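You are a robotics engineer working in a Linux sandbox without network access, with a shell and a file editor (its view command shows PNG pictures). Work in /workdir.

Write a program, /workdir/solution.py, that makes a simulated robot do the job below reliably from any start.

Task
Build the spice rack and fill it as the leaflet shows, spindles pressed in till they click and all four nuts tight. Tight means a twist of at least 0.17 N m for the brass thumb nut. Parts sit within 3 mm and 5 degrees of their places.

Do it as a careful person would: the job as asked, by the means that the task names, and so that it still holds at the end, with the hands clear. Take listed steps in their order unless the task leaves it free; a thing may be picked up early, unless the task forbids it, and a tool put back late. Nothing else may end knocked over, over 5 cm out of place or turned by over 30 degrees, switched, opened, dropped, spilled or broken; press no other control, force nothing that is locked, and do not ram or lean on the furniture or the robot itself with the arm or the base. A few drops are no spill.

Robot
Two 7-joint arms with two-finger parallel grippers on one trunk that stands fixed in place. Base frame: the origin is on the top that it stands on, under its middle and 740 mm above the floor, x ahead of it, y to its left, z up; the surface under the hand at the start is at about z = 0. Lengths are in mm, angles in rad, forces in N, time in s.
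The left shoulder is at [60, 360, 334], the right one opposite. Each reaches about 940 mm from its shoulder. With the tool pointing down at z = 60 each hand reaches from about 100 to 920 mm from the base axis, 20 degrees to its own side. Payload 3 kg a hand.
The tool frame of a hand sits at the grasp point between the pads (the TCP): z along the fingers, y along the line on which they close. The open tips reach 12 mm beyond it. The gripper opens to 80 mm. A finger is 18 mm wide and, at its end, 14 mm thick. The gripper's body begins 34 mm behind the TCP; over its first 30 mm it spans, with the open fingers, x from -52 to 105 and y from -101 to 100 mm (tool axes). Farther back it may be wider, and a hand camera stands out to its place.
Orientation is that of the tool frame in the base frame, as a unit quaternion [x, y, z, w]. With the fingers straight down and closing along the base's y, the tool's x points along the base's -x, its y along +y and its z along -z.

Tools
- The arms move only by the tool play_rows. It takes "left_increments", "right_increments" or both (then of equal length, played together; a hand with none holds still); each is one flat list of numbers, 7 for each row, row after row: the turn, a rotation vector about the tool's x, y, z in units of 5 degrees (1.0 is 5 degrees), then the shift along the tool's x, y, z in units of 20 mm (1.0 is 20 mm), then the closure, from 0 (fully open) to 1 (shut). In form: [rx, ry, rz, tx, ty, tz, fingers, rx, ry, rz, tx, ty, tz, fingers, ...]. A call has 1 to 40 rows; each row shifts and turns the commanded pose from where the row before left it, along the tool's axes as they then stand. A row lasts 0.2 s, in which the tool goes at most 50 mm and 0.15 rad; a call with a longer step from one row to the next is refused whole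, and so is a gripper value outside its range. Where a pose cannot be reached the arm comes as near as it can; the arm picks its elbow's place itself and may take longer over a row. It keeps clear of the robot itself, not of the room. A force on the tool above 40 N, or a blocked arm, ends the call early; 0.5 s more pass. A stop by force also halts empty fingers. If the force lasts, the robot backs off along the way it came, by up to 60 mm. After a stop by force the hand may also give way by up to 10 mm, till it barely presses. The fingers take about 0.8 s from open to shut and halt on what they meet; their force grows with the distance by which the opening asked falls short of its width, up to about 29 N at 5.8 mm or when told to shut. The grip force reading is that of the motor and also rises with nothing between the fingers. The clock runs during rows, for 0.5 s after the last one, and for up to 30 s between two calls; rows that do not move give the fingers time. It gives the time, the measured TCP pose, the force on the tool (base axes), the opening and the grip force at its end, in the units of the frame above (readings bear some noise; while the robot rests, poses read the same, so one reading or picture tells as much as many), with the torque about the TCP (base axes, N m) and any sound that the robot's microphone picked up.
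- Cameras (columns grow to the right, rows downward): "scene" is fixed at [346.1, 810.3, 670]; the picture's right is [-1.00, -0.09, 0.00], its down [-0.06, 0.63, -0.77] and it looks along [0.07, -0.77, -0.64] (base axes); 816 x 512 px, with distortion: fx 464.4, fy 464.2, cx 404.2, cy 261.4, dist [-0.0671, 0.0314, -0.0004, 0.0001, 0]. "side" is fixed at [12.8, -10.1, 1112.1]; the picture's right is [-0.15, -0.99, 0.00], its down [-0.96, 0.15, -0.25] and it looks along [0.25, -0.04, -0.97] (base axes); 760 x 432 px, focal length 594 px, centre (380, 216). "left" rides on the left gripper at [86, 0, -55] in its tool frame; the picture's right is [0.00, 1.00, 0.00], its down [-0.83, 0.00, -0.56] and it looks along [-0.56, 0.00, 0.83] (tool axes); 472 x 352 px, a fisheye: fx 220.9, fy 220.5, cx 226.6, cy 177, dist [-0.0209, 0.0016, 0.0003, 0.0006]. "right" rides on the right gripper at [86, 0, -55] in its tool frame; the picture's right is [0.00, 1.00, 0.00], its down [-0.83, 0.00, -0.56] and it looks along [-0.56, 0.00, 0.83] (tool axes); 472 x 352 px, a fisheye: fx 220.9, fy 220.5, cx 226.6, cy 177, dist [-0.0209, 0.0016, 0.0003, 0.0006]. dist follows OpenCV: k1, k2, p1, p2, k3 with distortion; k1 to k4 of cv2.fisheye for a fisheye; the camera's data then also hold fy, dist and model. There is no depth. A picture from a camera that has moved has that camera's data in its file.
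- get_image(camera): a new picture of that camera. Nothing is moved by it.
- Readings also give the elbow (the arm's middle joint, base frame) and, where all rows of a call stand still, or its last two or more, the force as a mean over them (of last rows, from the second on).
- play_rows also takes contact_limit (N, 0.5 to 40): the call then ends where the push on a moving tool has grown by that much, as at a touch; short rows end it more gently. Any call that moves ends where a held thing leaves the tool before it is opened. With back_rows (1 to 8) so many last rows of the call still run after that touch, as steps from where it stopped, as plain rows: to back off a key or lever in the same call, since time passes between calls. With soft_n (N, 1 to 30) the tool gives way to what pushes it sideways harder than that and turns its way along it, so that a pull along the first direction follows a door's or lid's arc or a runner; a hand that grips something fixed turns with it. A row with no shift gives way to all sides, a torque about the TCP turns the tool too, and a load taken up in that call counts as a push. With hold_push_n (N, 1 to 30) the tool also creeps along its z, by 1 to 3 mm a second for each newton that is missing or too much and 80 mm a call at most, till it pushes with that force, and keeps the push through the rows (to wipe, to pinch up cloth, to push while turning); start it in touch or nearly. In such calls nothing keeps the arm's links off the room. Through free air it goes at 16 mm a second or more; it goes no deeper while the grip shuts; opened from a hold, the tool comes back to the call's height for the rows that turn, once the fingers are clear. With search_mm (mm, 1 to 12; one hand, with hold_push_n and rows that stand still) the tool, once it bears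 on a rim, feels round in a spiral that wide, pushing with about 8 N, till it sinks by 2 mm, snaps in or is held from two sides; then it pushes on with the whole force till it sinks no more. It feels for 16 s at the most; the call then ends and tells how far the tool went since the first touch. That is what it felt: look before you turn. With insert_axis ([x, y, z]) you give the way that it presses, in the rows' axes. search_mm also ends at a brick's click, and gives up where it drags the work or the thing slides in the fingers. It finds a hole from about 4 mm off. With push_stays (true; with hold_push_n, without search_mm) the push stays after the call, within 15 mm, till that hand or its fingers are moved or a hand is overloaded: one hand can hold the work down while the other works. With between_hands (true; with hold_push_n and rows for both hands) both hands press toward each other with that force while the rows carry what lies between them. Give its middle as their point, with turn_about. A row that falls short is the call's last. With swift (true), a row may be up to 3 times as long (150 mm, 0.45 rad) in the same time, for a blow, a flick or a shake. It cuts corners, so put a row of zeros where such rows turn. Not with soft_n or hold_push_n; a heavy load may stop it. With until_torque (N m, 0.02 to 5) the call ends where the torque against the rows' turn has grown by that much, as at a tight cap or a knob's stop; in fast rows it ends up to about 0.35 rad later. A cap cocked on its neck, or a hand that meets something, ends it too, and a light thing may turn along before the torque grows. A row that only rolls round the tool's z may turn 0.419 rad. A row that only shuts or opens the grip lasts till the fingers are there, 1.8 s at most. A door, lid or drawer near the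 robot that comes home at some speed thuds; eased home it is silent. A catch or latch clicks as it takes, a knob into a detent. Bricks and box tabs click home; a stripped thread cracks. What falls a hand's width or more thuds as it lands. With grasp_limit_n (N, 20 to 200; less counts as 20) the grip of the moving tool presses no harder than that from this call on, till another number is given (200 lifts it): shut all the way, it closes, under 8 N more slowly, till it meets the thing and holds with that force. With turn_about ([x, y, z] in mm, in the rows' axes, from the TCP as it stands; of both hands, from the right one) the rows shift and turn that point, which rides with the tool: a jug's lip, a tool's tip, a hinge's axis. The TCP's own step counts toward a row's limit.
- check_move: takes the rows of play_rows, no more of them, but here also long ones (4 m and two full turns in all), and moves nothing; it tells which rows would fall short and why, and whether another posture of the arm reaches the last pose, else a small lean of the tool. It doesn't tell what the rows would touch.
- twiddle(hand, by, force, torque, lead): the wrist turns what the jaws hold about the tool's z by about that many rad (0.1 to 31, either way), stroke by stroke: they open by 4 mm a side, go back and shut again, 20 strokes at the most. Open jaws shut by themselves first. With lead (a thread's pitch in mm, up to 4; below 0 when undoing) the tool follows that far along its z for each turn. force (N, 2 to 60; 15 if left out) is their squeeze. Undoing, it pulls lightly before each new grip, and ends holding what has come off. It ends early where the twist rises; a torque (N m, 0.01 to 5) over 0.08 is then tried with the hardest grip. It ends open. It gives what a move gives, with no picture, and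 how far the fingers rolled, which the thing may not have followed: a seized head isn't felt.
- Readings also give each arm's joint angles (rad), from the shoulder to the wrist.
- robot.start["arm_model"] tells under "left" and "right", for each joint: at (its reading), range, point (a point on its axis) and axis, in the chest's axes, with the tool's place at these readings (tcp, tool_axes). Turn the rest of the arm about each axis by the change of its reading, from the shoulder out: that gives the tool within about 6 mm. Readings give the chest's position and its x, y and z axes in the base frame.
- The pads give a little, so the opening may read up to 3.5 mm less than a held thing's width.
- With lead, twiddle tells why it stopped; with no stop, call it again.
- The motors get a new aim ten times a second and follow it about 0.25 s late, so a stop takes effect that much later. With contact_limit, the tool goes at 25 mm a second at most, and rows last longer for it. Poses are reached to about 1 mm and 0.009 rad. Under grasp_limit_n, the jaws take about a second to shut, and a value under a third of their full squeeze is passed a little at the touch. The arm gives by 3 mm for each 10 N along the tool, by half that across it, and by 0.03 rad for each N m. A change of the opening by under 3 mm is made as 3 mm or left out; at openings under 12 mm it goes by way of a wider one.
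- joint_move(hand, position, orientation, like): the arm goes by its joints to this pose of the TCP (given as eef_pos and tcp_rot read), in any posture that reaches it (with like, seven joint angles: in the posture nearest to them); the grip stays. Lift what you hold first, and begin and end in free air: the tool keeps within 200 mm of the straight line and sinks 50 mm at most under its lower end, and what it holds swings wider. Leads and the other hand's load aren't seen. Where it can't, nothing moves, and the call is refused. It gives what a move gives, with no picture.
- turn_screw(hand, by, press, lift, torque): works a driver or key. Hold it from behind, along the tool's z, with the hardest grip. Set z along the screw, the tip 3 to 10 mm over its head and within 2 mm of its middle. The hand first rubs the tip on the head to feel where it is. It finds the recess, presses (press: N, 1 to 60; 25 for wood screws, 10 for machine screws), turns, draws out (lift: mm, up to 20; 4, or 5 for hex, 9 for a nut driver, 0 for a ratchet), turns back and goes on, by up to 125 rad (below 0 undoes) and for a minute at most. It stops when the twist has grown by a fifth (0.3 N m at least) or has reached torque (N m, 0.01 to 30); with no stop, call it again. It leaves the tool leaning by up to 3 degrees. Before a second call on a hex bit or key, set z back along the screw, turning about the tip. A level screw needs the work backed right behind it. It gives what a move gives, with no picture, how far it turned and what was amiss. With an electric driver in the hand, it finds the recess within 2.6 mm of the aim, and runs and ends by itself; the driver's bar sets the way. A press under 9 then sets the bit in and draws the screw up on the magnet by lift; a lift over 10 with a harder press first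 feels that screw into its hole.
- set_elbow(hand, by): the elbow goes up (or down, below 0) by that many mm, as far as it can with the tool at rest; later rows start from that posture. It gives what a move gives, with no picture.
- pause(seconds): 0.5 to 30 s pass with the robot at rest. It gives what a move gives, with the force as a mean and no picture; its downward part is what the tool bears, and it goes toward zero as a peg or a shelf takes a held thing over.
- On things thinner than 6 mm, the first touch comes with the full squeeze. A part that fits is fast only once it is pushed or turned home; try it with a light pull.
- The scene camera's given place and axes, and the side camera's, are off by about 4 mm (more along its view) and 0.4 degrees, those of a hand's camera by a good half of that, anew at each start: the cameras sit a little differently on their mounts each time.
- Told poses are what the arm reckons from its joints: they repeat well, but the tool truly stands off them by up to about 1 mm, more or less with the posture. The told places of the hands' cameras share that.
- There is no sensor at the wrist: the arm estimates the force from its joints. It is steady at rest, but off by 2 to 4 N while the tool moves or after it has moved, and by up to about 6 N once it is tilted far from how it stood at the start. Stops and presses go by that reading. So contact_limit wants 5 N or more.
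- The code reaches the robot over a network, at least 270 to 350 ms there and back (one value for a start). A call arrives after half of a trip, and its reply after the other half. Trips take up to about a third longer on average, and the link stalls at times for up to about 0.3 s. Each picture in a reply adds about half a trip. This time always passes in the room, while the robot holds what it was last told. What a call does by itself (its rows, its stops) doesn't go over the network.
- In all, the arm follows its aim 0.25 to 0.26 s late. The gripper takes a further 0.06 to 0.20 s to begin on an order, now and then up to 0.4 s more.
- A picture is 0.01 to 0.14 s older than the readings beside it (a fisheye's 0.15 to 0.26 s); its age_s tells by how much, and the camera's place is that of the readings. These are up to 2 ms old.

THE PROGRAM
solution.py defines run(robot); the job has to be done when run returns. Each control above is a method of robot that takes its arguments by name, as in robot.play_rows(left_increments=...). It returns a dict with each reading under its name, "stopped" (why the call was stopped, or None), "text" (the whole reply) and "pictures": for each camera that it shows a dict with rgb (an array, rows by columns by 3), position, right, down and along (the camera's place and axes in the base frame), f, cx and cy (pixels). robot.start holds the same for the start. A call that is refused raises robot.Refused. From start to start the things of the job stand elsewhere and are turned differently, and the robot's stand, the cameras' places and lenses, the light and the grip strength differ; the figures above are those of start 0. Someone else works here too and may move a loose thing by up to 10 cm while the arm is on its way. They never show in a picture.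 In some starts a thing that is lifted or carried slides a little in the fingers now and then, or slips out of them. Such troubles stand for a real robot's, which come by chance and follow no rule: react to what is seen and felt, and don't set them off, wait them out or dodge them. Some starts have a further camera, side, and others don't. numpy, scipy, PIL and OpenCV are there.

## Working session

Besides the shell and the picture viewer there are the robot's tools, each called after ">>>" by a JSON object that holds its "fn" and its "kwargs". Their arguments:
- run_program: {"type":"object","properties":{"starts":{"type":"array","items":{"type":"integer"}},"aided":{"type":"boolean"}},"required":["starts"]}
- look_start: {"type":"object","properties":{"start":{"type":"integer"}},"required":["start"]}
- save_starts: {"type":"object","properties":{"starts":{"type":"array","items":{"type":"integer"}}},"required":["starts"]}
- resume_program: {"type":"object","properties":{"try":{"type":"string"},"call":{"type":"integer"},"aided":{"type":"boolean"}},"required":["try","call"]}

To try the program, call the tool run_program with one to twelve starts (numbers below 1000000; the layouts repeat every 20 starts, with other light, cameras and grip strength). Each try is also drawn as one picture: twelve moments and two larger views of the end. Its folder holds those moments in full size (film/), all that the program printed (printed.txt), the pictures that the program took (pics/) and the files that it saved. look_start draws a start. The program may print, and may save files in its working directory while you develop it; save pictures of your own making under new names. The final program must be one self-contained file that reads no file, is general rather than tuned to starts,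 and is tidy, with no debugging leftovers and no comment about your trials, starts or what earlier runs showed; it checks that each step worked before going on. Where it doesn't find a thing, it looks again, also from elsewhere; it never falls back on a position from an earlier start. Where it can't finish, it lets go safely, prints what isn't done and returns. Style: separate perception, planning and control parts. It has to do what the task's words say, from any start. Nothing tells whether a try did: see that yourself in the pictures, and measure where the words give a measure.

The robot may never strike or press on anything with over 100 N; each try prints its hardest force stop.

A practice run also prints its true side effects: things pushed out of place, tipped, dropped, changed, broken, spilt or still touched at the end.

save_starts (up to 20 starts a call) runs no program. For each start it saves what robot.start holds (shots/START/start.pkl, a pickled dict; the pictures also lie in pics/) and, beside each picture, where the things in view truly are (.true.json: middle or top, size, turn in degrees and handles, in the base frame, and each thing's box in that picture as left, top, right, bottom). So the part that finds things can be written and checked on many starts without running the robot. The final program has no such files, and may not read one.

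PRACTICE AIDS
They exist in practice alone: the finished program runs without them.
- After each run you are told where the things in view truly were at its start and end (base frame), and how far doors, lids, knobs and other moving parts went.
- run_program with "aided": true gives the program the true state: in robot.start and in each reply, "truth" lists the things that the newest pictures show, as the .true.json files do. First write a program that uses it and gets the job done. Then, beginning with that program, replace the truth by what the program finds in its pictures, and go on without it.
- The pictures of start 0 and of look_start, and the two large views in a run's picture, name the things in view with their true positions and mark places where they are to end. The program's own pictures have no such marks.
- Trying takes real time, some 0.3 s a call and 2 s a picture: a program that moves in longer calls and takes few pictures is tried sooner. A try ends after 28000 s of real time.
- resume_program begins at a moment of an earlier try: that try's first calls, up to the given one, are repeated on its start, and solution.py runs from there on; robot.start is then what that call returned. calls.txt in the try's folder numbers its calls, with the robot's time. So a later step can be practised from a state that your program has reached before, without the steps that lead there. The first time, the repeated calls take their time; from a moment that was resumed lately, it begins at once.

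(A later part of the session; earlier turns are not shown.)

```bash
cd /workdir; cat src/h_job.py | tail -n +420; cat src/g_control.py
```

```text
        for arm in self.arms:
            if arm.load:
                self.unload(arm)
        if self.bench.missing():
            self.survey(self.bench.things)

    def move_shelf(self, site):
        self.regroup()
        transfer = self.planner.towards_site(site)
        if transfer:
            self.carry_out(transfer)
        return transfer is None or transfer.thing is self.bench.shelf

    def free_parts(self):
        self.regroup()
        transfer = self.planner.hemmed_in(self.seats)
        if transfer:
            self.carry_out(transfer)
        return transfer is None

    def slide_rack(self, transfer, step):
        """Slides the rack over the table by one of its rails."""
        arm, shelf = transfer.arm, self.bench.shelf
        note(f'slide by {arm.name} {np.round(step[:2, 3])}', 2)
        with blaming(arm, transfer.start):
            self.approach(transfer)
            self.grip(transfer)
            before = arm.tool
            arm.line(step @ arm.aim, 5, contact_limit=25)
        shelf.place = shift(*(arm.tool - before)[:2, 3]) @ shelf.place
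        arm.open_to(transfer.hold.loose)
        self.rise(arm, transfer.start)

    def undone(self):
        """The seats that are not filled, in the leaflet's order."""
        filled = [thing.seat for thing in self.bench.things if thing.fitted]
        return [seat for seat in self.seats if seat not in filled]

    def fill(self, seat):
        """Makes a move towards filling the seat, if that is the step that is due; tells whether another is due now."""
        bearer = next((arm for arm in self.arms if arm.load and arm.load.kind == seat.kind), None)
        if seat not in self.undone()[:1]:
            return True
        if bearer:
            if self.bench.missing():
                self.survey(self.bench.things)
            try:
                self.insert(bearer, seat)
            except Blocked:
                self.unload(bearer)
        else:
            self.regroup()
            slide = self.planner.slide(self.undone())
            if slide:
                self.slide_rack(*slide)
            transfer = self.planner.next_transfer(seat)
            if transfer is None:
                raise Setback(f'no hand gets the {seat.kind} to its place')
            self.carry_out(transfer)
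        return False

    def do_step(self, seat):
        self.get_clear()
        self.misfits = 0
        for arm in self.arms:
            arm.chain.failed.clear()
        self.persist(lambda: self.fill(seat))

    def work(self):
        self.persist(self.get_bearings)
        site = self.planner.better_site(self.seats)
        with suppress(Setback):
            if site is not None:
                self.persist(lambda: self.move_shelf(site))
            self.persist(self.free_parts)
        self.seats = self.planner.hardest_nuts_first(self.seats)
        for _ in range(len(self.seats) + ATTEMPTS):
            if self.undone():
                self.do_step(self.undone()[0])

    def withdraw(self):
        """Puts down whatever is still held, and takes both hands away from the table."""
        for arm in 3 * self.arms:
            self.get_clear()
            with suppress(Setback):
                if arm.load:
                    self.unload(arm)
                self.go(arm, resting_postures(arm.chain)[0])


def run(robot):
    job = Job(robot)
    try:
        job.work()
    except Exception as trouble:
        note(__import__('traceback').format_exc(), 3)
        print(f'Stopped early: {trouble}.')
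    finally:
        job.withdraw()
        undone = [seat.kind for seat in job.undone()]
        print('Not done: ' + ', '.join(undone) if undone else 'The rack is built and filled.')


# ======================================================================================================
# Control
# ======================================================================================================

class Setback(Exception):
    """A step did not work; it may be tried again after a new look. `weight` tells how many attempts that uses up."""
    weight = 1.0


class Refusal(Setback):
    """The robot would not make a move, or not all of it."""


class Arm:
    """One arm: its readings, its moves and its camera."""

    def __init__(self, robot, name, readings):
        self.robot, self.name, self.readings = robot, name, readings
        model = robot.start['arm_model'][name]
        self.chain = Chain(model, np.array(robot.start['chest position'], float))
        self.lens = Lens(robot.start['pictures'][name], self.tool)
        self.aim = self.tool
        self.closure = 0.0
        self.other, self.sounds = None, []
        self.load, self.hold, self.taken_from = None, None, None

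    def reading(self, name):
        return np.array(self.readings[f'{self.name}_{name}'], float)

    @property
    def tool(self):
        return pose(self.reading('eef_pos'), Rotation.from_quat(self.reading('tcp_rot')).as_matrix())

    @property
    def posture(self):
        return self.reading('joint angles')

    @property
    def opening(self):
        return float(self.reading('opening'))

    def hand(self):
        """The hand and what it holds, as spheres in the tool frame."""
        return np.concatenate([hand_spheres(self.opening)] + [solid.spheres() for solid in self.held()])

    def held(self):
        return self.load.solids() if self.load else []

    def body(self):
        return self.chain.filled(self.posture, self.hand())

    def call(self, control, **arguments):
        try:
            reply = getattr(self.robot, control)(**arguments)
        except self.robot.Refused as refusal:
            raise Refusal(f'{control} was refused: {refusal}')
        self.readings.update(reply)
        self.sounds.append(str(reply.get('heard') or ''))
        return reply

    def heard_click(self):
        return any('snap' in sound or 'click' in sound for sound in self.sounds)

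    def play(self, poses, **options):
        """Leads the tool through the poses, one row each; tells whether a touch that the options ask for ended that."""
        for first in range(0, len(poses), 40):
            rows = []
            for goal in poses[first:first + 40]:
                step = inverse(self.aim) @ goal
                rows += [*rotation_vector(step[:3, :3]) / np.radians(5), *step[:3, 3] / 20, self.closure]
                self.aim = goal
            reply = self.call('play_rows', **{f'{self.name}_increments': [float(v) for v in rows]}, **options)
            distance, angle = apart(self.aim, self.tool)
            fell_short = 'out of reach' in reply['text'] and (distance > 2.5 or angle > 0.03)
            if reply['stopped'] or fell_short:
                self.aim = self.tool
                if options and reply['stopped'] and not any(word in reply['stopped'] for word in ('held thing', 'blocked')):
                    return True
                raise self._failure(reply)
        return False

    def line(self, goal, step=30.0, **options):
        """Moves the tool straight to a pose, by at most `step` in each row; tells what `play` tells."""
        start = self.aim
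        spin = rotation_vector(start[:3, :3].T @ goal[:3, :3])
        count = int(max(apart(start, goal)[0] / step, np.linalg.norm(spin) / 0.12)) + 1
        shares = np.arange(1, count + 1) / count
        return self.play([pose(start[:3, 3] + s * (goal[:3, 3] - start[:3, 3]), (start @ turn(*s * spin))[:3, :3])
                          for s in shares], **options)

    def follow(self, postures):
        """Goes by the joints through the postures, in legs that keep the tool near their chords.

        A leg that cannot be finished is gone back along, so that the arm is not left in a tight place.
        """
        for goal in postures:
            start = self.posture
            path = self.chain.forward(np.linspace(start, goal, 9))[:, :3, 3]
            bow = np.linalg.norm(path - np.linspace(path[0], path[-1], 9), axis=1).max()
            legs = np.linspace(start, goal, int(max(np.sqrt(bow / 45), np.abs(goal - start)[:6].max() / 1.6)) + 2)
            for before, posture in zip(legs, legs[1:]):
                try:
                    self._swing(posture)
                except Setback:
                    self.chain.failed.append(self.posture)
                    with suppress(Setback):
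                        self._swing(before)
                    raise

    def _swing(self, posture):
        """Makes a joint move, or the same way by rows if that is refused."""
        tool, reply = self.chain.forward(posture)[0], {'stopped': None}
        try:
            reply = self.call('joint_move', hand=self.name, position=tool[:3, 3].tolist(), like=posture.tolist(),
                              orientation=Rotation.from_matrix(tool[:3, :3]).as_quat().tolist())
            self.aim = tool
        except Refusal:
            way = self.chain.forward(np.linspace(self.posture, posture, 60))
            pace = max(apart(*pair)[0] / 25 + apart(*pair)[1] / 0.12 for pair in zip(way, way[1:]))
            with suppress(Refusal):
                self.play(way[::-max(int(1 / max(pace, 0.01)), 1)][::-1])
        distance, angle = apart(tool, self.tool)
        if reply['stopped'] or distance > 8 or angle > 0.08:
            self.aim = self.tool
            raise self._failure(reply)

    def _failure(self, reply):
        if reply['stopped']:
            return Setback(f'the {self.name} arm did not get there: {reply["stopped"]}')
        return Refusal(f'a pose was out of reach of the {self.name} arm')

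    def open_to(self, width):
        self.closure = float(np.clip(1 - width / 80, 0, 1))
        self.play([self.aim])

    def look(self):
        picture = self.call('get_image', camera=self.name)['pictures'][self.name]
        own = self.body()[:(self.chain.links <= 3).sum()]
        return View(picture, self.lens, self.tool, self.opening, np.concatenate([own, self.other.body()]), self.held())

    def feel_in(self, push, radius):
        """Feels round in a spiral for the hole that the held thing rests beside."""
        self.play([self.aim] * 2, hold_push_n=push, search_mm=radius, insert_axis=(-self.aim[2, :3]).tolist())
        self.aim = self.tool

    def quarter_roll(self):
        """Turns the hand about its own axis, the way that the wrist has more room."""
        way = np.sign(self.chain.low[6] + self.chain.high[6] - 2 * self.posture[6]) * self.chain.roll_sense
        self.line(self.aim @ turn(z=way * np.pi / 2))

    def twiddle(self, by, torque, **options):
        """Turns what stands between the jaws; tells why that was stopped, if it was, and how far the fingers rolled."""
        reply = self.call('twiddle', hand=self.name, by=by, torque=torque, **options)
        self.aim, self.closure = self.tool, 1 - self.opening / 80
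        return reply['stopped'] or '', abs(float(reply.get('fingers rolled') or 0))
```

```bash
cd /workdir; sed -n 1,300p src/f_grasps.py
```

```text
# ======================================================================================================
# Planning: grasps and transfers
# ======================================================================================================

DOWN = turn(y=np.pi)
CEILING = 108.0
TABLE_HALF_WIDTH = 420.0
TILTS = (0.0, 0.12, 0.24, 0.36, 0.48, 0.62, 0.76, 0.9, 1.1, 1.3, 1.5)


def raised(frame, height):
    return shift(z=height) @ frame


def tips_below(tilt):
    """How far the fingertips reach below the TCP of a hand that tilts about the line on which its jaws close."""
    return 12 * np.cos(tilt) + 9 * np.abs(np.sin(tilt))


def height_span(solids):
    heights = [solid.frame[2, 3] + side * solid.extent[2] for solid in solids for side in (1, -1)]
    return min(heights), max(heights)


def spins(count):
    return [turn(z=2 * np.pi * i / count) for i in range(count)]


def flips(height):
    return spins(2) + [spin @ shift(z=height) @ turn(x=np.pi) for spin in spins(2)]


def lying_grasps(radius, height, lower_height):
    """Grasps that take a round part where it lies: most of them can stand it up, the others only move it."""
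    choices = [(height, tilt, 2 + abs(tilt - 0.8)) for tilt in TILTS[5:]] + [(lower_height, tilt, 3.5) for tilt in (1.57, 1.95, 2.3)]
    grasps = []
    for z, tilt, cost in choices:
        offset = max(1.5 + tips_below(np.pi / 2 - tilt) - radius, 0)
        grasps += [(side * offset, z + offset / np.tan(tilt), side * tilt, cost) for side in (1, -1)]
    return grasps


class Hold:
    """How a kind of part is held: the TCP's height on it, the jaws' reading, and the freedom that is left.

    `turns` are the motions that leave the part as it is, and `offsets` maps places along the part to how
    unwelcome they are. The hand may tilt about the line on which its jaws close. `further` lists grasps
    of last resort, each as offset, height, tilt and cost. Jaws that come down askew by one of the `skews`
    swing the part into line as they close. All of it refers to the part in the stance.
    """

    def __init__(self, height, width, turns, offsets, most_tilt, yaws=(0.0,), skews=(0.0,), spare=18.0, further=(),
                 stance=np.eye(4)):
        self.width, self.wide, self.loose, self.turns = width, width + spare, width + min(spare - 5, 22), np.array(turns)
        tilts = sorted({sign * tilt for tilt in TILTS for sign in (1, -1) if tilt <= most_tilt})
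        choices = [(x, max(height, 1.5 + tips_below(t)), t, cost + 2.5 * abs(t)) for x, cost in offsets.items() for t in tilts]
        choices = list(itertools.product(choices + list(further), yaws, skews))
        self.costs = np.array([cost + abs(skew) for (*_, cost), _, skew in choices])
        self.approaches, self.grasps = (
            inverse(stance) @ [on_table(x, 0, yaw + share * skew, z) @ DOWN @ turn(y=t) for (x, z, t, _), yaw, skew in choices]
            for share in (1, 0))


ACROSS = (np.pi / 2, -np.pi / 2)
NUT_BY_THE_TIPS = [(4, 16, 0.9, 3.5), (4, 18.5, 0.95, 4), (3, 21.2, 1.0, 4.5), (6, 21.2, 1.0, 5.5)]
NUT_BY_ITS_FOOT = [(-2.5, 0.5, 0.8 - np.pi, 3)]
RAIL_HOLD = Hold(13.5, 19.3, spins(2), {0: 0, -25: 0.5, 25: 0.5, -50: 1.2, 50: 1.2, -85: 3.0, 85: 3.0, -110: 5.0, 110: 5.0}, 0.9)
HOLDS = {
    'shelf': Hold(24.5, 12.5, spins(1), {0: 0}, 0.24, yaws=ACROSS, spare=27),
    'back board': Hold(50, 8.6, flips(60), {-28: 0, 0: 0.4, 28: 0.6, -55: 0.6, 55: 1.0, -85: 2.0, 85: 2.0}, 1.1),
    'spindle': Hold(54, 12.8, spins(24), {0: 0}, 0.9, further=lying_grasps(6.5, 48, 24)),
    'end board': Hold(44, 21.6, flips(50), {0: 0, -16: 0.5, 16: 0.5, -37: 3.0, 37: 3.0}, 1.3),
    'grooved rail': RAIL_HOLD,
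    'bored rail': RAIL_HOLD,
    'nut': Hold(NUT_HEIGHT, 20.6, spins(24), {0: 0}, 0.9, further=lying_grasps(10.5, 8, 7) + NUT_BY_THE_TIPS + NUT_BY_ITS_FOOT),
    **{jar: Hold(85, 43.5, spins(24), {0: 0}, 0.48, further=lying_grasps(22, 85, 25)) for jar in JARS},
}
FLAT_HOLDS = {
    'back board': Hold(13.5, 59.6, flips(60), {0: 0, -20: 0.5, 20: 0.5}, 0.9, stance=STANCES['back board'][FLAT]),
    'end board': Hold(16.5, 49.6, flips(50), {-28: 0, 28: 0, 0: 1.0}, 0.9, stance=STANCES['end board'][FLAT]),
}
SKEW_HOLD = Hold(44, 21.6, flips(50), {0: 3, -25: 3.5, 25: 3.5}, 0.76, skews=(0.4, -0.4, 0.75, -0.75), spare=42)
LYING_HOLDS = {
    'spindle': [Hold(6.5, 51, spins(2), {0: 3}, 0.62, yaws=ACROSS, spare=28.5, stance=STANCES['spindle'][ON_END]),
                Hold(6.5, 12.8, spins(2), {0: 3, -20: 3.5, 20: 3.5}, 0.62, yaws=(0, np.pi), skews=(0.35, -0.35, 0.7, -0.7),
                     spare=32, stance=STANCES['spindle'][ON_END])],
    'back board': [Hold(13.5, 59.6, flips(60), {-50: 3, 50: 3, -75: 4, 75: 4, -100: 5, 100: 5}, 0.76, stance=STANCES['back board'][FLAT])],
    'end board': [Hold(16.5, 49.6, flips(50), {0: 3, -35: 3.5, 35: 3.5}, 0.76, skews=(0, 0.4, -0.4), spare=30,
                       stance=STANCES['end board'][FLAT])],
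    'nut': [Hold(10.5, 16.6, spins(2), {0: 3}, 0.76, yaws=ACROSS, stance=STANCES['nut'][ON_END])],
    **{jar: [Hold(30, 43.5, spins(2), {0: 3, -30: 3.5, 30: 3.5}, 0.76, yaws=(0, np.pi), skews=(0, 0.3, -0.3, 0.6, -0.6),
                  spare=36, stance=STANCES[jar][ON_END])] for jar in JARS},
}
UNSTEADY = ('back board', 'spindle')


def hold_for(thing):
    return FLAT_HOLDS[thing.kind] if thing.kind in BOARDS and thing.stance == FLAT else HOLDS[thing.kind]


def rough_holds(thing):
    """Holds that only serve to get a thing out of a tight place."""
    if thing.stance == UPRIGHT:
        return [SKEW_HOLD] if thing.kind == 'end board' else []
    return LYING_HOLDS.get(thing.kind, [])


class Seat:
    """Where a kind of part belongs on the shelf.

    `entry` tells how far above that it meets what it goes into, and `resting` how far above that it
    comes to rest before it is pressed or turned home.
    """

    def __init__(self, kind, place, entry, resting=0.0):
        self.kind, self.place, self.entry, self.resting = kind, place, entry, resting


def seats_of(jar_order):
    """The leaflet's steps, in their order."""
    return [Seat('back board', shift(0, STUD_Y, 12), 6),
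            *(Seat('spindle', shift(x, -STUD_Y, 8), 10, 1.5) for x in SPINDLE_X),
            *(Seat('end board', on_table(x, 0, np.pi / 2, SHELF_TOP), 71) for x in (STUD_X, -STUD_X)),
            Seat('grooved rail', shift(0, STUD_Y, 68), 21), Seat('bored rail', shift(0, -STUD_Y, 68), 21),
            *(Seat('nut', shift(x * STUD_X, y * STUD_Y, 78), 11, 6) for x, y in ((1, 1), (-1, -1), (1, -1), (-1, 1))),
            *(Seat(f'{colour} jar', shift(x, 0, 10), 8) for colour, x in zip(jar_order, POCKET_X))]


class Stop:
    """One end of a transfer: the part's pose, and the arm's postures above it and at it."""

    def __init__(self, cost, frame=None, postures=None):
        self.cost, self.frame, self.postures = cost, frame, postures


def stops_at(space, frames, grasps, opening, lifts, near=None):
    """For each grasp, the easiest way down to a part that may stand in any of the poses; the first lift is preferred."""
    hand = hand_spheres(opening)
    tools = frames @ grasps[:, None]
    tilts = np.arccos(np.clip(-tools[..., 2, 2], -1, 1))
    costs = 6 * shortfall(tools[..., 2, 3] - tips_below(tilts), -1, 1.4) + 2 * ramp(tilts, 0.9, 1.5)
    costs[(np.abs(tools[..., 2, 1]) > 0.1) | (tilts > 1.55)] = np.inf
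    sound = np.isfinite(costs)
    if sound.any():
        costs[sound] += 2 * shortfall(space.hand_gaps(tools[sound], hand), 1.4, 8)
    postures, strains = np.zeros(costs.shape + (2, 7)), np.full(costs.shape, np.inf)
    for lift, extra in zip(lifts, (0.0, 1.0)):
        wanted = np.isfinite(costs) & (strains.min(1, keepdims=True) > 2 * extra)
        if wanted.any():
            found, strain = space.reach(np.stack([raised(tools[wanted], lift), tools[wanted]], 1), hand)
            better = strain + extra < strains[wanted]
            postures[wanted] = np.where(better[:, None, None], found, postures[wanted])
            strains[wanted] = np.minimum(strain + extra, strains[wanted])
    costs += strains
    order = costs if near is None else costs + 0.25 * posture_distance(postures[:, :, 0], near)
    return [Stop(costs[i, j], frames[j], postures[i, j]) for i, j in enumerate(order.argmin(1))]


class Transfer:
    """One arm takes a thing by one of a hold's grasps to a goal: its seat, or for the time being a spot on the table."""

    def __init__(self, arm, thing, hold, index, start, end, goal, seat):
        self.arm, self.thing, self.hold, self.start, self.end, self.goal, self.seat = arm, thing, hold, start, end, goal, seat
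        self.approach, self.grasp, self.cost = hold.approaches[index], hold.grasps[index], hold.costs[index] + start.cost + end.cost


def bother_of_moving(thing):
    return 0.8 + thing.shape[0].half[0] / 70


def can_twirl(grasp):
    return tilt_of(DOWN @ grasp) < 0.11


def cheapest(options):
    options = [option for option in options if option is not None and np.isfinite(option.cost)]
    return min(options, key=lambda option: option.cost, default=None)


class Planner:
    """Chooses arms, grasps and places to put things by, from what is believed about the table."""

    def __init__(self, arms, bench):
        self.arms, self.bench = arms, bench

    def space(self, arm, *without, alone=False):
        return Space(arm.chain, arm.other.chain, self.bench.solids(*without), None if alone else arm.other.body())

    def stops(self, arm, thing, hold, frame, grasps, opening, seat=None, without=(), near=None):
        """The ways down to a thing, if it stood at the frame."""
        space = self.space(arm, thing, *without, alone=True)
        solids = [solid.moved(frame) for solid in thing.shape]
        space.things += solids[thing.kind == 'shelf':]
        bottom, top = height_span(solids)
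        least_lift = max(seat.entry + 14 if seat else 0, (top - bottom) / 2 + 25 if top > 93 and not seat else 0, 36)
        full_lift = CEILING - bottom
        found = stops_at(space, frame @ hold.turns, grasps, opening, (max(full_lift, least_lift), least_lift), near)
        if seat and seat.kind == 'nut':
            for stop, grasp in zip(found, grasps):
                stop.cost += self._twirling(space, stop, grasp) if np.isfinite(stop.cost) else 0
        return found

    @staticmethod
    def _twirling(space, stop, grasp):
        """The strain of turning the hand all round over a stud; a hand that leans has to come again for that."""
        if not can_twirl(grasp):
            return 4.0 if tilt_of(DOWN @ grasp) > 0.55 else np.inf
        postures = np.tile(stop.postures[1], (16, 1))
        postures[:, 6] = np.linspace(space.chain.low[6], space.chain.high[6], 16)
        of_hand, _, spare = space.gaps(postures, hand_spheres(36))
        return float(shortfall(of_hand.min(), 1.0, 1.5) + 1.5 * shortfall(spare.min(), 6, 35))

    def transfer(self, things, goal, seat=None, without=(), hold=None):
        """The easiest way for one arm to bring one of the things straight to the goal."""
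        hold, best = hold or hold_for(things[0]), None
        on_stud = seat and seat.kind == 'nut' and things[0].seat is seat
        for low, high in ((-1, 0.0),) if on_stud else ((-1, 0.65), (0.65, 1.7), (1.7, np.inf)):
            chosen = np.flatnonzero((hold.costs > low) & (hold.costs <= high))
            for arm in self.arms:
                if not len(chosen) or best and best.cost < low + 0.6:
                    continue
                ends = self.stops(arm, things[0], hold, goal, hold.grasps[chosen], hold.loose, seat, without)
                usable = [(i, end) for i, end in zip(chosen, ends) if hold.costs[i] + end.cost < (best.cost if best else np.inf)]
                for thing in things if usable else ():
                    approaches = hold.approaches[[i for i, _ in usable]]
                    starts = self.stops(arm, thing, hold, thing.frame, approaches, hold.wide, thing.seat, without)
                    best = cheapest([best] + [Transfer(arm, thing, hold, i, start, end, goal, seat)
                                              for (i, end), start in zip(usable, starts)])
        return best

    def _table_poses(self, thing, bearing):
        """Footings for a thing on the table before the robot, the spheres that it fills there, and how unhandy each is.

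        A toppled part is best laid with its top towards a shoulder, and with room there for a leaning hand.
        """
        top = bearing[:3, 2] * (1, 1, 0)
        spheres = thing.bulk.moved(bearing).spheres(25)
        if not is_upright(bearing):
            yaws = np.arange(-4, 4) * np.pi / 4
            spheres = np.vstack([spheres, [(*(85 * top + side * np.cross(top, (0, 0, 70)))[:2], 85, 18) for side in (-1, 0, 1)]])
        else:
            yaws = [0.0] if thing.shape[0].is_round else yaw_of(thing.frame) + np.arange(-6, 6) * np.pi / 12
        frames = np.array([on_table(x, y, yaw) for yaw in yaws for x in range(160, 560, 20) for y in range(-400, 401, 20)])
        centres = spheres[:, :3] @ frames[:, :3, :3].transpose(0, 2, 1) + frames[:, None, :3, 3]
        ways = np.array([arm.chain.shoulder[:2] - frames[:, :2, 3] for arm in self.arms])
        reach = np.linalg.norm(ways, axis=-1)
        costs = ((np.maximum(330 - reach, 0) + np.maximum(reach - 640, 0)).sum(0) / 100
                 + np.linalg.norm(frames[:, :2, 3] - (330, 0), axis=1) / 700
                 - 0.8 * ((unit(ways) * (frames[:, :2, :3] @ top)).sum(-1) * ramp(reach, 300, 450)).max(0))
        kept = (np.abs(centres[..., 1]) + spheres[:, 3]).max(1) < TABLE_HALF_WIDTH
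        return frames[kept], (centres[kept], spheres[:, 3]), costs[kept]

    @staticmethod
    def _best_apart(frames, costs, count):
        best = []
        while len(best) < count and np.isfinite(costs.min()):
            best.append(frames[costs.argmin()])
            alike = frames[:, :2, 0] @ best[-1][:2, 0] > 0.8
            costs[alike & (np.linalg.norm(frames[:, :2, 3] - best[-1][:2, 3], axis=1) < 70)] = np.inf
        return best

    def free_spots(self, thing, bearing, count, shun=()):
        """Poses for a thing with a bearing on the open table, the roomiest and handiest first."""
        frames, spheres, costs = self._table_poses(thing, bearing)
        costs += 2 * shortfall(gap_to_solids(*spheres, self.bench.solids(thing) + self.bench.fixed + list(shun)), 22, 110)
        return [frame @ bearing for frame in self._best_apart(frames, costs, count)]

    def spots_for_load(self, arm, stance=None):
        """Where an arm can set down what it holds, the easiest first.

        Unless a stance is asked for, a spindle is best laid down and all else stood up.
        """
        thing = arm.load
        spots = [] if arm.taken_from is None else [(4.0, arm.taken_from)]
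        for index, bearing in enumerate(STANCES[thing.kind]):
            unwelcome = 3.0 * ((index == UPRIGHT) == (thing.kind == 'spindle') if stance is None else index != stance)
            spots += [(unwelcome + 0.15 * rank, spot) for rank, spot in enumerate(self.free_spots(thing, bearing, 12))]
        costs = [cost + self.stops(arm, thing, arm.hold, spot, inverse(thing.place)[None], arm.hold.loose)[0].cost
                 for cost, spot in spots]
        return [spots[i][1] for i in np.argsort(costs) if np.isfinite(costs[i])]

    def has_room(self, thing, frame):
        spheres = thing.bulk.moved(frame).spheres(25)
        return gap_to_solids(spheres[None, :, :3], spheres[:, 3], self.bench.solids(thing) + self.bench.fixed)[0] > 5

    def sites(self, count):
        """Poses for the shelf that leave a hand room to turn over each stud, even if parts have to make way."""
        bench = self.bench
        frames, spheres, costs = self._table_poses(bench.shelf, np.eye(4))
        studs = np.array([(x, y, 130) for x in (-STUD_X, STUD_X) for y in (-STUD_Y, STUD_Y)])
        studs = studs @ frames[:, :3, :3].transpose(0, 2, 1) + frames[:, None, :3, 3]
        costs += (2 * shortfall(gap_to_solids(studs, 145.0, bench.fixed + bench.leaflet.solids()), 0, 70)
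                  + shortfall(gap_to_solids(*spheres, bench.solids(bench.shelf, *bench.loose())), 25, 90))
        for thing in bench.loose():
            costs += bother_of_moving(thing) * (1 - 0.9 * ramp(gap_to_solids(*spheres, thing.solids()), 22, 23))
        return self._best_apart(frames, costs, count)

    def in_the_way(self, site):
```

```bash
cd /workdir; sed -n 300,570p src/f_grasps.py
```

```text
    def in_the_way(self, site):
        """The loose parts that stand on a site for the shelf."""
        spheres = self.bench.shelf.shape[0].moved(site).spheres(25)
        return [thing for thing in self.bench.loose() if gap_to_solids(spheres[None, :, :3], spheres[:, 3], thing.solids()) < 17]

    def aside(self, thing, shun=(), bearing=None, holds=None):
        """A transfer of a loose thing to a free spot, with the bearing that it has unless another is given."""
        spots, options = self.free_spots(thing, thing.bearing if bearing is None else bearing, 6, shun), []
        for hold in [hold_for(thing), *rough_holds(thing)] if holds is None else holds:
            for spot in spots:
                options.append(self.transfer([thing], spot, hold=hold))
                if options[-1] and options[-1].end.cost < 1.5:
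                    break
            if any(option and option.cost < 5 for option in options):
                break
        return cheapest(options)

    def eased(self, transfer, things):
        """The transfer, unless it is hard to begin and a rough hold gets one of the things into the open more easily."""
        if transfer and transfer.start.cost < 3:
            return transfer
        return cheapest([transfer] + [self.aside(thing, holds=rough_holds(thing)) for thing in things])

    def relay(self, things, goal, seat, bound):
        """A first leg to a free spot from where the thing can be brought to the goal, if both cost less than the bound."""
        best, (count, easy) = None, (6, 1.5) if things[0].stance == UPRIGHT else (25, 2.5)
        for spot in self.free_spots(things[0], things[0].bearing, count):
            second = self.transfer([Thing(things[0].kind, spot)], goal, seat, things)
            first = second and second.cost < bound - 1.5 and self.transfer(things, spot)
            if first and first.cost + second.cost + 1.5 < bound:
                best, bound = first, first.cost + second.cost + 1.5
                if max(second.start.cost, first.end.cost) < easy:
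                    break
        return best

    def clearing(self, things, goals, seat=None, shun=()):
        """A transfer that takes a loose thing out of the way, so that one of the things gets to one of the goals."""
        places = [thing.frame for thing in things] + goals[:1]
        distances = {other: min(other.solids()[0].distance(place[:3, 3]) for place in places) for other in self.bench.loose()}
        ways = [(goals[0], seat, None)] + [(goal, None, hold) for goal in goals[1:] for hold in [None, *rough_holds(things[0])]]
        for other in sorted(distances, key=distances.get):
            if other not in things and distances[other] < 240:
                if any(self.transfer(things, goal, its_seat, [other], hold) for goal, its_seat, hold in ways):
                    radius = max(distances[other] + 50, 130)
                    best = self.aside(other, [*shun, *(cylinder(radius, (0, 50), None, *place[:2, 3]) for place in places)])
                    if best:
                        return best
        return None

    def righting(self, thing, seat):
        """A transfer that gets a toppled part a step nearer to its seat.

        A flat board is first stood on its end. A nut that is upside down is let go on its rim, and falls on its side.
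        """
        bearing = np.eye(4)
        if thing.support:
            return self.aside(thing)
        if thing.kind in BOARDS and thing.stance == FLAT:
            bearing = STANCES[thing.kind][ON_END]
        elif thing.stance == UPSIDE_DOWN:
            bearing = NUT_ON_ITS_RIM
        if is_upright(bearing) and thing.kind in ('nut', *UNSTEADY):
            goals = [self.bench.shelf.frame @ seat.place]
            direct = self.transfer([thing], goals[0], seat)
        else:
            goals, seat = self.free_spots(thing, bearing, 2), None
            direct = self.aside(thing, bearing=bearing, holds=[hold_for(thing)])
        if not goals or direct and max(direct.start.cost, direct.end.cost) < 3:
            return direct
        return (self.eased(self.relay([thing], goals[0], seat, direct.cost if direct else np.inf) or direct, [thing])
                or self.clearing([thing], goals[:1] + self.free_spots(thing, thing.bearing, 2), seat))

    def next_transfer(self, seat):
        """What to do next so that the seat gets its part.

        What lies on the shelf has to go first, even if the back board has to come out again for that.
        """
        board, = self.bench.of('back board')
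        for thing in self.bench.things:
            if thing.support is self.bench.shelf and thing.stance != UPRIGHT:
                return self.aside(thing) or (self.aside(board) if board.support is thing.support else None)
        things = [thing for thing in self.bench.of(seat.kind) if not thing.fitted and not thing.missing]
        things = [thing for thing in things if thing.support is self.bench.shelf] or things
        for thing in [thing for thing in things if thing.stance != UPRIGHT]:
            things.remove(thing)
            transfer = self.righting(thing, seat)
            if transfer:
                return transfer
        if not things:
            return None
        goal = self.bench.shelf.frame @ seat.place
        direct = self.transfer(things, goal, seat)
        if direct and direct.cost < 3 or things[0].seat is seat or seat.kind in UNSTEADY:
            return direct or self.clearing(things, [goal], seat)
        return (self.eased(self.relay(things, goal, seat, direct.cost if direct else np.inf) or direct, things)
                or self.clearing(things, [goal] + self.free_spots(things[0], np.eye(4), 2), seat))

    def effort(self, seat, frame):
        """How hard a seat would be to work at on a shelf at the frame, with no loose part in the way."""
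        shelf, things, hold = self.bench.shelf, self.bench.of(seat.kind), HOLDS[seat.kind]
        without = self.bench.loose() + [thing for thing in self.bench.things if thing.seat is seat]
        place, shelf.place = shelf.place, frame
        if seat.kind in UNSTEADY:
            transfer = self.transfer(things, frame @ seat.place, seat, without)
            cost = transfer.cost if transfer else np.inf
        else:
            easy = hold.costs < 0.7
            cost = min(stop.cost + extra for arm in self.arms for extra, stop in zip(hold.costs[easy], self.stops(
                arm, Thing(seat.kind), hold, frame @ seat.place, hold.grasps[easy], hold.loose, seat, without)))
        shelf.place = place
        return cost

    def hardship(self, frame, seats, bound):
        """How hard the rack would be to build on a shelf at the frame; infinite once that passes the bound."""
        total = 0.0
        for seat in seats[11:7:-1] + seats[5::-1]:
            total += max(self.effort(seat, frame) - 1.5, 0)
            if total >= bound:
                return np.inf
        return total

    def hardest_nuts_first(self, seats):
        """The seats in an order that allows for the rack's wandering while the nuts are turned."""
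        nuts = sorted((seat for seat in seats if seat.kind == 'nut'), key=lambda seat: self.effort(seat, self.bench.shelf.frame))
        return [nuts.pop() if seat.kind == 'nut' else seat for seat in seats]

    def slide(self, seats):
        """A hold on a rail and a step to slide the rack by, if no hand can turn the nut that is due where it stands."""
        shelf = self.bench.shelf
        if seats[0].kind != 'nut' or np.isfinite(self.effort(seats[0], shelf.frame)):
            return None
        steps = [shift(*spin[:2, 0] * length) for length in (30, 60) for spin in spins(8)]
        steps = [step for step in steps if self.has_room(shelf, step @ shelf.frame)
                 and np.isfinite(self.effort(seats[0], step @ shelf.frame))]
        transfer = cheapest(self.transfer([rail], rail.frame) for rail in self.bench.things if 'rail' in rail.kind)
        if not steps or not transfer:
            return None
        return transfer, min(steps, key=lambda step: sum(min(self.effort(seat, step @ shelf.frame), 10) for seat in seats))

    def better_site(self, seats):
        """Where the shelf has to go for the hands to get at it, or None if it may stay."""
        shelf, best = self.bench.shelf, None
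        bound = self.hardship(shelf.frame, seats, np.inf) - 4
        note(f'hardship {bound + 4:.1f}', 2)
        for site in self.sites(8) if bound > 0 else ():
            bother = sum(map(bother_of_moving, self.in_the_way(site)))
            if bother < bound and self.transfer([shelf], site, without=self.bench.loose()):
                hardship = bother + self.hardship(site, seats, bound - bother)
                note(f'  site {np.round(site[:2, 3])} {np.degrees(yaw_of(site)):.0f} {bother:.1f} {hardship:.1f}', 3)
                if hardship < bound:
                    best, bound = site, hardship - 1
        return best

    def towards_site(self, site):
        """What to do next so that the shelf gets to the site."""
        shelf = self.bench.shelf
        shun = [shelf.shape[0].grown(15).moved(site)]
        for thing in self.in_the_way(site):
            return self.aside(thing, shun) or self.clearing([thing], self.free_spots(thing, thing.bearing, 2, shun), shun=shun)
        return self.transfer([shelf], site) or self.clearing([shelf], [site], shun=shun)

    def hemmed_in(self, seats):
        """A transfer that takes a part away from where the growing rack would shut it in."""
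        bench = self.bench
        loose = bench.loose()
        for thing in loose:
            if bench.shelf.solids()[0].distance(thing.frame[:3, 3]) < 140:
                hold = hold_for(thing)
                rack = [Thing(seat.kind, seat.place, bench.shelf) for seat in seats[:[s.kind for s in seats].index(thing.kind)]]
                bench.things += rack
                later = min(stop.cost + extra for arm in self.arms for extra, stop in zip(
                    hold.costs, self.stops(arm, thing, hold, thing.frame, hold.grasps, hold.wide, None, loose)))
                del bench.things[-len(rack):]
                if later > 3.5:
                    best = self.aside(thing)
                    if best and best.cost < later - 1:
                        return best
        return None


# ======================================================================================================
# Planning: travel and places to look from
# ======================================================================================================

UNSEEN = [box((-100, 800), 2000, (0, 130)), box((440, 800), 2000, (0, 270))]
LOOKOUTS = [(170, 50), (400, 90), (400, 330), (350, 560), (130, 650)]
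FURTHER_LOOKOUTS = [(280, -40), (470, 200), (280, 220), (300, 430), (480, 470), (240, 660), (0, 620)]
LOOKOUT_HEIGHT = 420.0


class Navigator:
    """Finds routes for the arms, and postures from which to look."""

    def __init__(self, bench):
        self.bench, self.random = bench, np.random.default_rng(0)

    def space(self, arm):
        unseen = UNSEEN if self.bench.leaflet.missing else []
        return Space(arm.chain, arm.other.chain, self.bench.solids() + unseen, arm.other.body())

    def route(self, arm, goal):
        """Keeps above the height of all parts and well clear of everything, as far as there is a way to."""
        high, hand = self.space(arm), arm.hand()
        lowest = (arm.chain.spheres([arm.posture, goal], hand)[1][..., 2] - hand[:, 3]).min()
        if lowest > CEILING - 18:
            high.things.append(box((-200, 800), 2000, (0, CEILING - 25)))
        for space, margins in ((high, (25, 30, 15)), (self.space(arm), (20, 25, 8)), (self.space(arm), (12, 16, 2))):
            route = space.route(arm.posture, goal, hand, margins, self.random)
            if route:
                return route
        return None

    def ways_aside(self, arm, postures, hand):
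        """Postures for the other arm that leave room for these, the best first; none if there is room."""
        def room(spheres):
            return min(gap_to_spheres(*spheres_of, spheres[None, :, :3], spheres[:, 3]).min(), 130)

        other = arm.other
        spheres_of = np.concatenate(arm.chain.spheres(postures, hand), 1), np.append(arm.chain.body[:, 3], hand[:, 3])
        rests = resting_postures(other.chain)
        rooms = np.array([room(other.chain.filled(rest, other.hand())) for rest in rests])
        if other.tool[2, 3] > 380 and room(other.body()) > rooms.max() - 8:
            return []
        return rests[np.argsort(4 * np.arange(len(rests)) - rooms)]

    def lookouts(self):
        """Two rounds of spots to look from; the second differs each time."""
        return LOOKOUTS, FURTHER_LOOKOUTS + self.random.uniform(-35, 35, np.shape(FURTHER_LOOKOUTS))

    def lookout(self, arm, x, y):
        """A posture that has the camera look straight down from high above a spot, or None."""
        heading = np.arctan2(y - arm.chain.shoulder[1], x - arm.chain.shoulder[0])
        turns = np.array([0, 0.8, -0.8])
        tools = [[on_table(x, y, heading + np.pi / 2 + angle, LOOKOUT_HEIGHT) @ turn(x=np.pi) @ inverse(arm.lens.seat)]
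                 for angle in turns]
        postures, strains = self.space(arm).reach(tools, arm.hand())
        best = (strains + np.abs(turns)).argmin()
        return postures[best, 0] if np.isfinite(strains[best]) else None

    def _ease(self, space, postures, hand):
        return space.strain(postures, hand) + 2 * shortfall(space.gaps(postures, hand)[0], 10, 20)

    def round_of(self, arm, frame):
        """Four postures above a thing that differ only by the wrist's turn."""
        space, hand, chain = self.space(arm), arm.hand(), arm.chain
        space.other = None
        heading = np.arctan2(*(frame[:2, 3] - chain.shoulder[:2])[::-1])
        choices = np.array(list(itertools.product((0, 70, -70), (0, 70, -70), (0, 0.3, -0.3, 0.55))))
        tools = [[on_table(*frame[:2, 3], heading, 160 + 60 * abs(tilt)) @ shift(x, y) @ DOWN @ turn(y=tilt)] for x, y, tilt in choices]
        postures, strains = space.reach(tools, hand)
        rounds = np.repeat(postures, 4, 1)
        rounds[..., 6] = (chain.low[6] + chain.high[6]) / 2 + np.array([-2.2, -0.75, 0.75, 2.2])
        costs = strains + self._ease(space, rounds.reshape(-1, 7), hand).reshape(-1, 4).max(1) + np.abs(choices) @ (0.01, 0.01, 2)
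        return rounds[costs.argmin()] if np.isfinite(costs.min()) else []

    def side_view(self, arm, posture, target):
        """A posture near the given one from which the camera sees a point from another side, or None."""
        space, chain = self.space(arm), arm.chain
        choices = np.array(list(itertools.product((1.57, -1.57, 1.05, -1.05, 2.1, -2.1), (0, 60))))
        tools = np.array([raised(chain.forward(posture)[0], height) @ turn(z=angle) for angle, height in choices])
        seeds = posture + np.outer(choices[:, 0], np.eye(7)[6]) * chain.roll_sense
        postures, reached = chain.solve(tools, np.clip(seeds, chain.low, chain.high))
        eyes = (tools @ arm.lens.seat)[:, :3, 3]
        hidden = [nearest_hit(eye, unit(target - eye)[None], space.things)[0] < np.linalg.norm(target - eye) - 30 for eye in eyes]
        costs = (self._ease(space, postures, arm.hand()) + np.abs(np.abs(choices[:, 0]) - 1.57) + choices[:, 1] / 200
                 + 0.15 * posture_distance(postures, arm.posture) + 1.5 * np.array(hidden) + np.where(reached, 0, np.inf))
        return postures[costs.argmin()] if np.isfinite(costs.min()) else None
```

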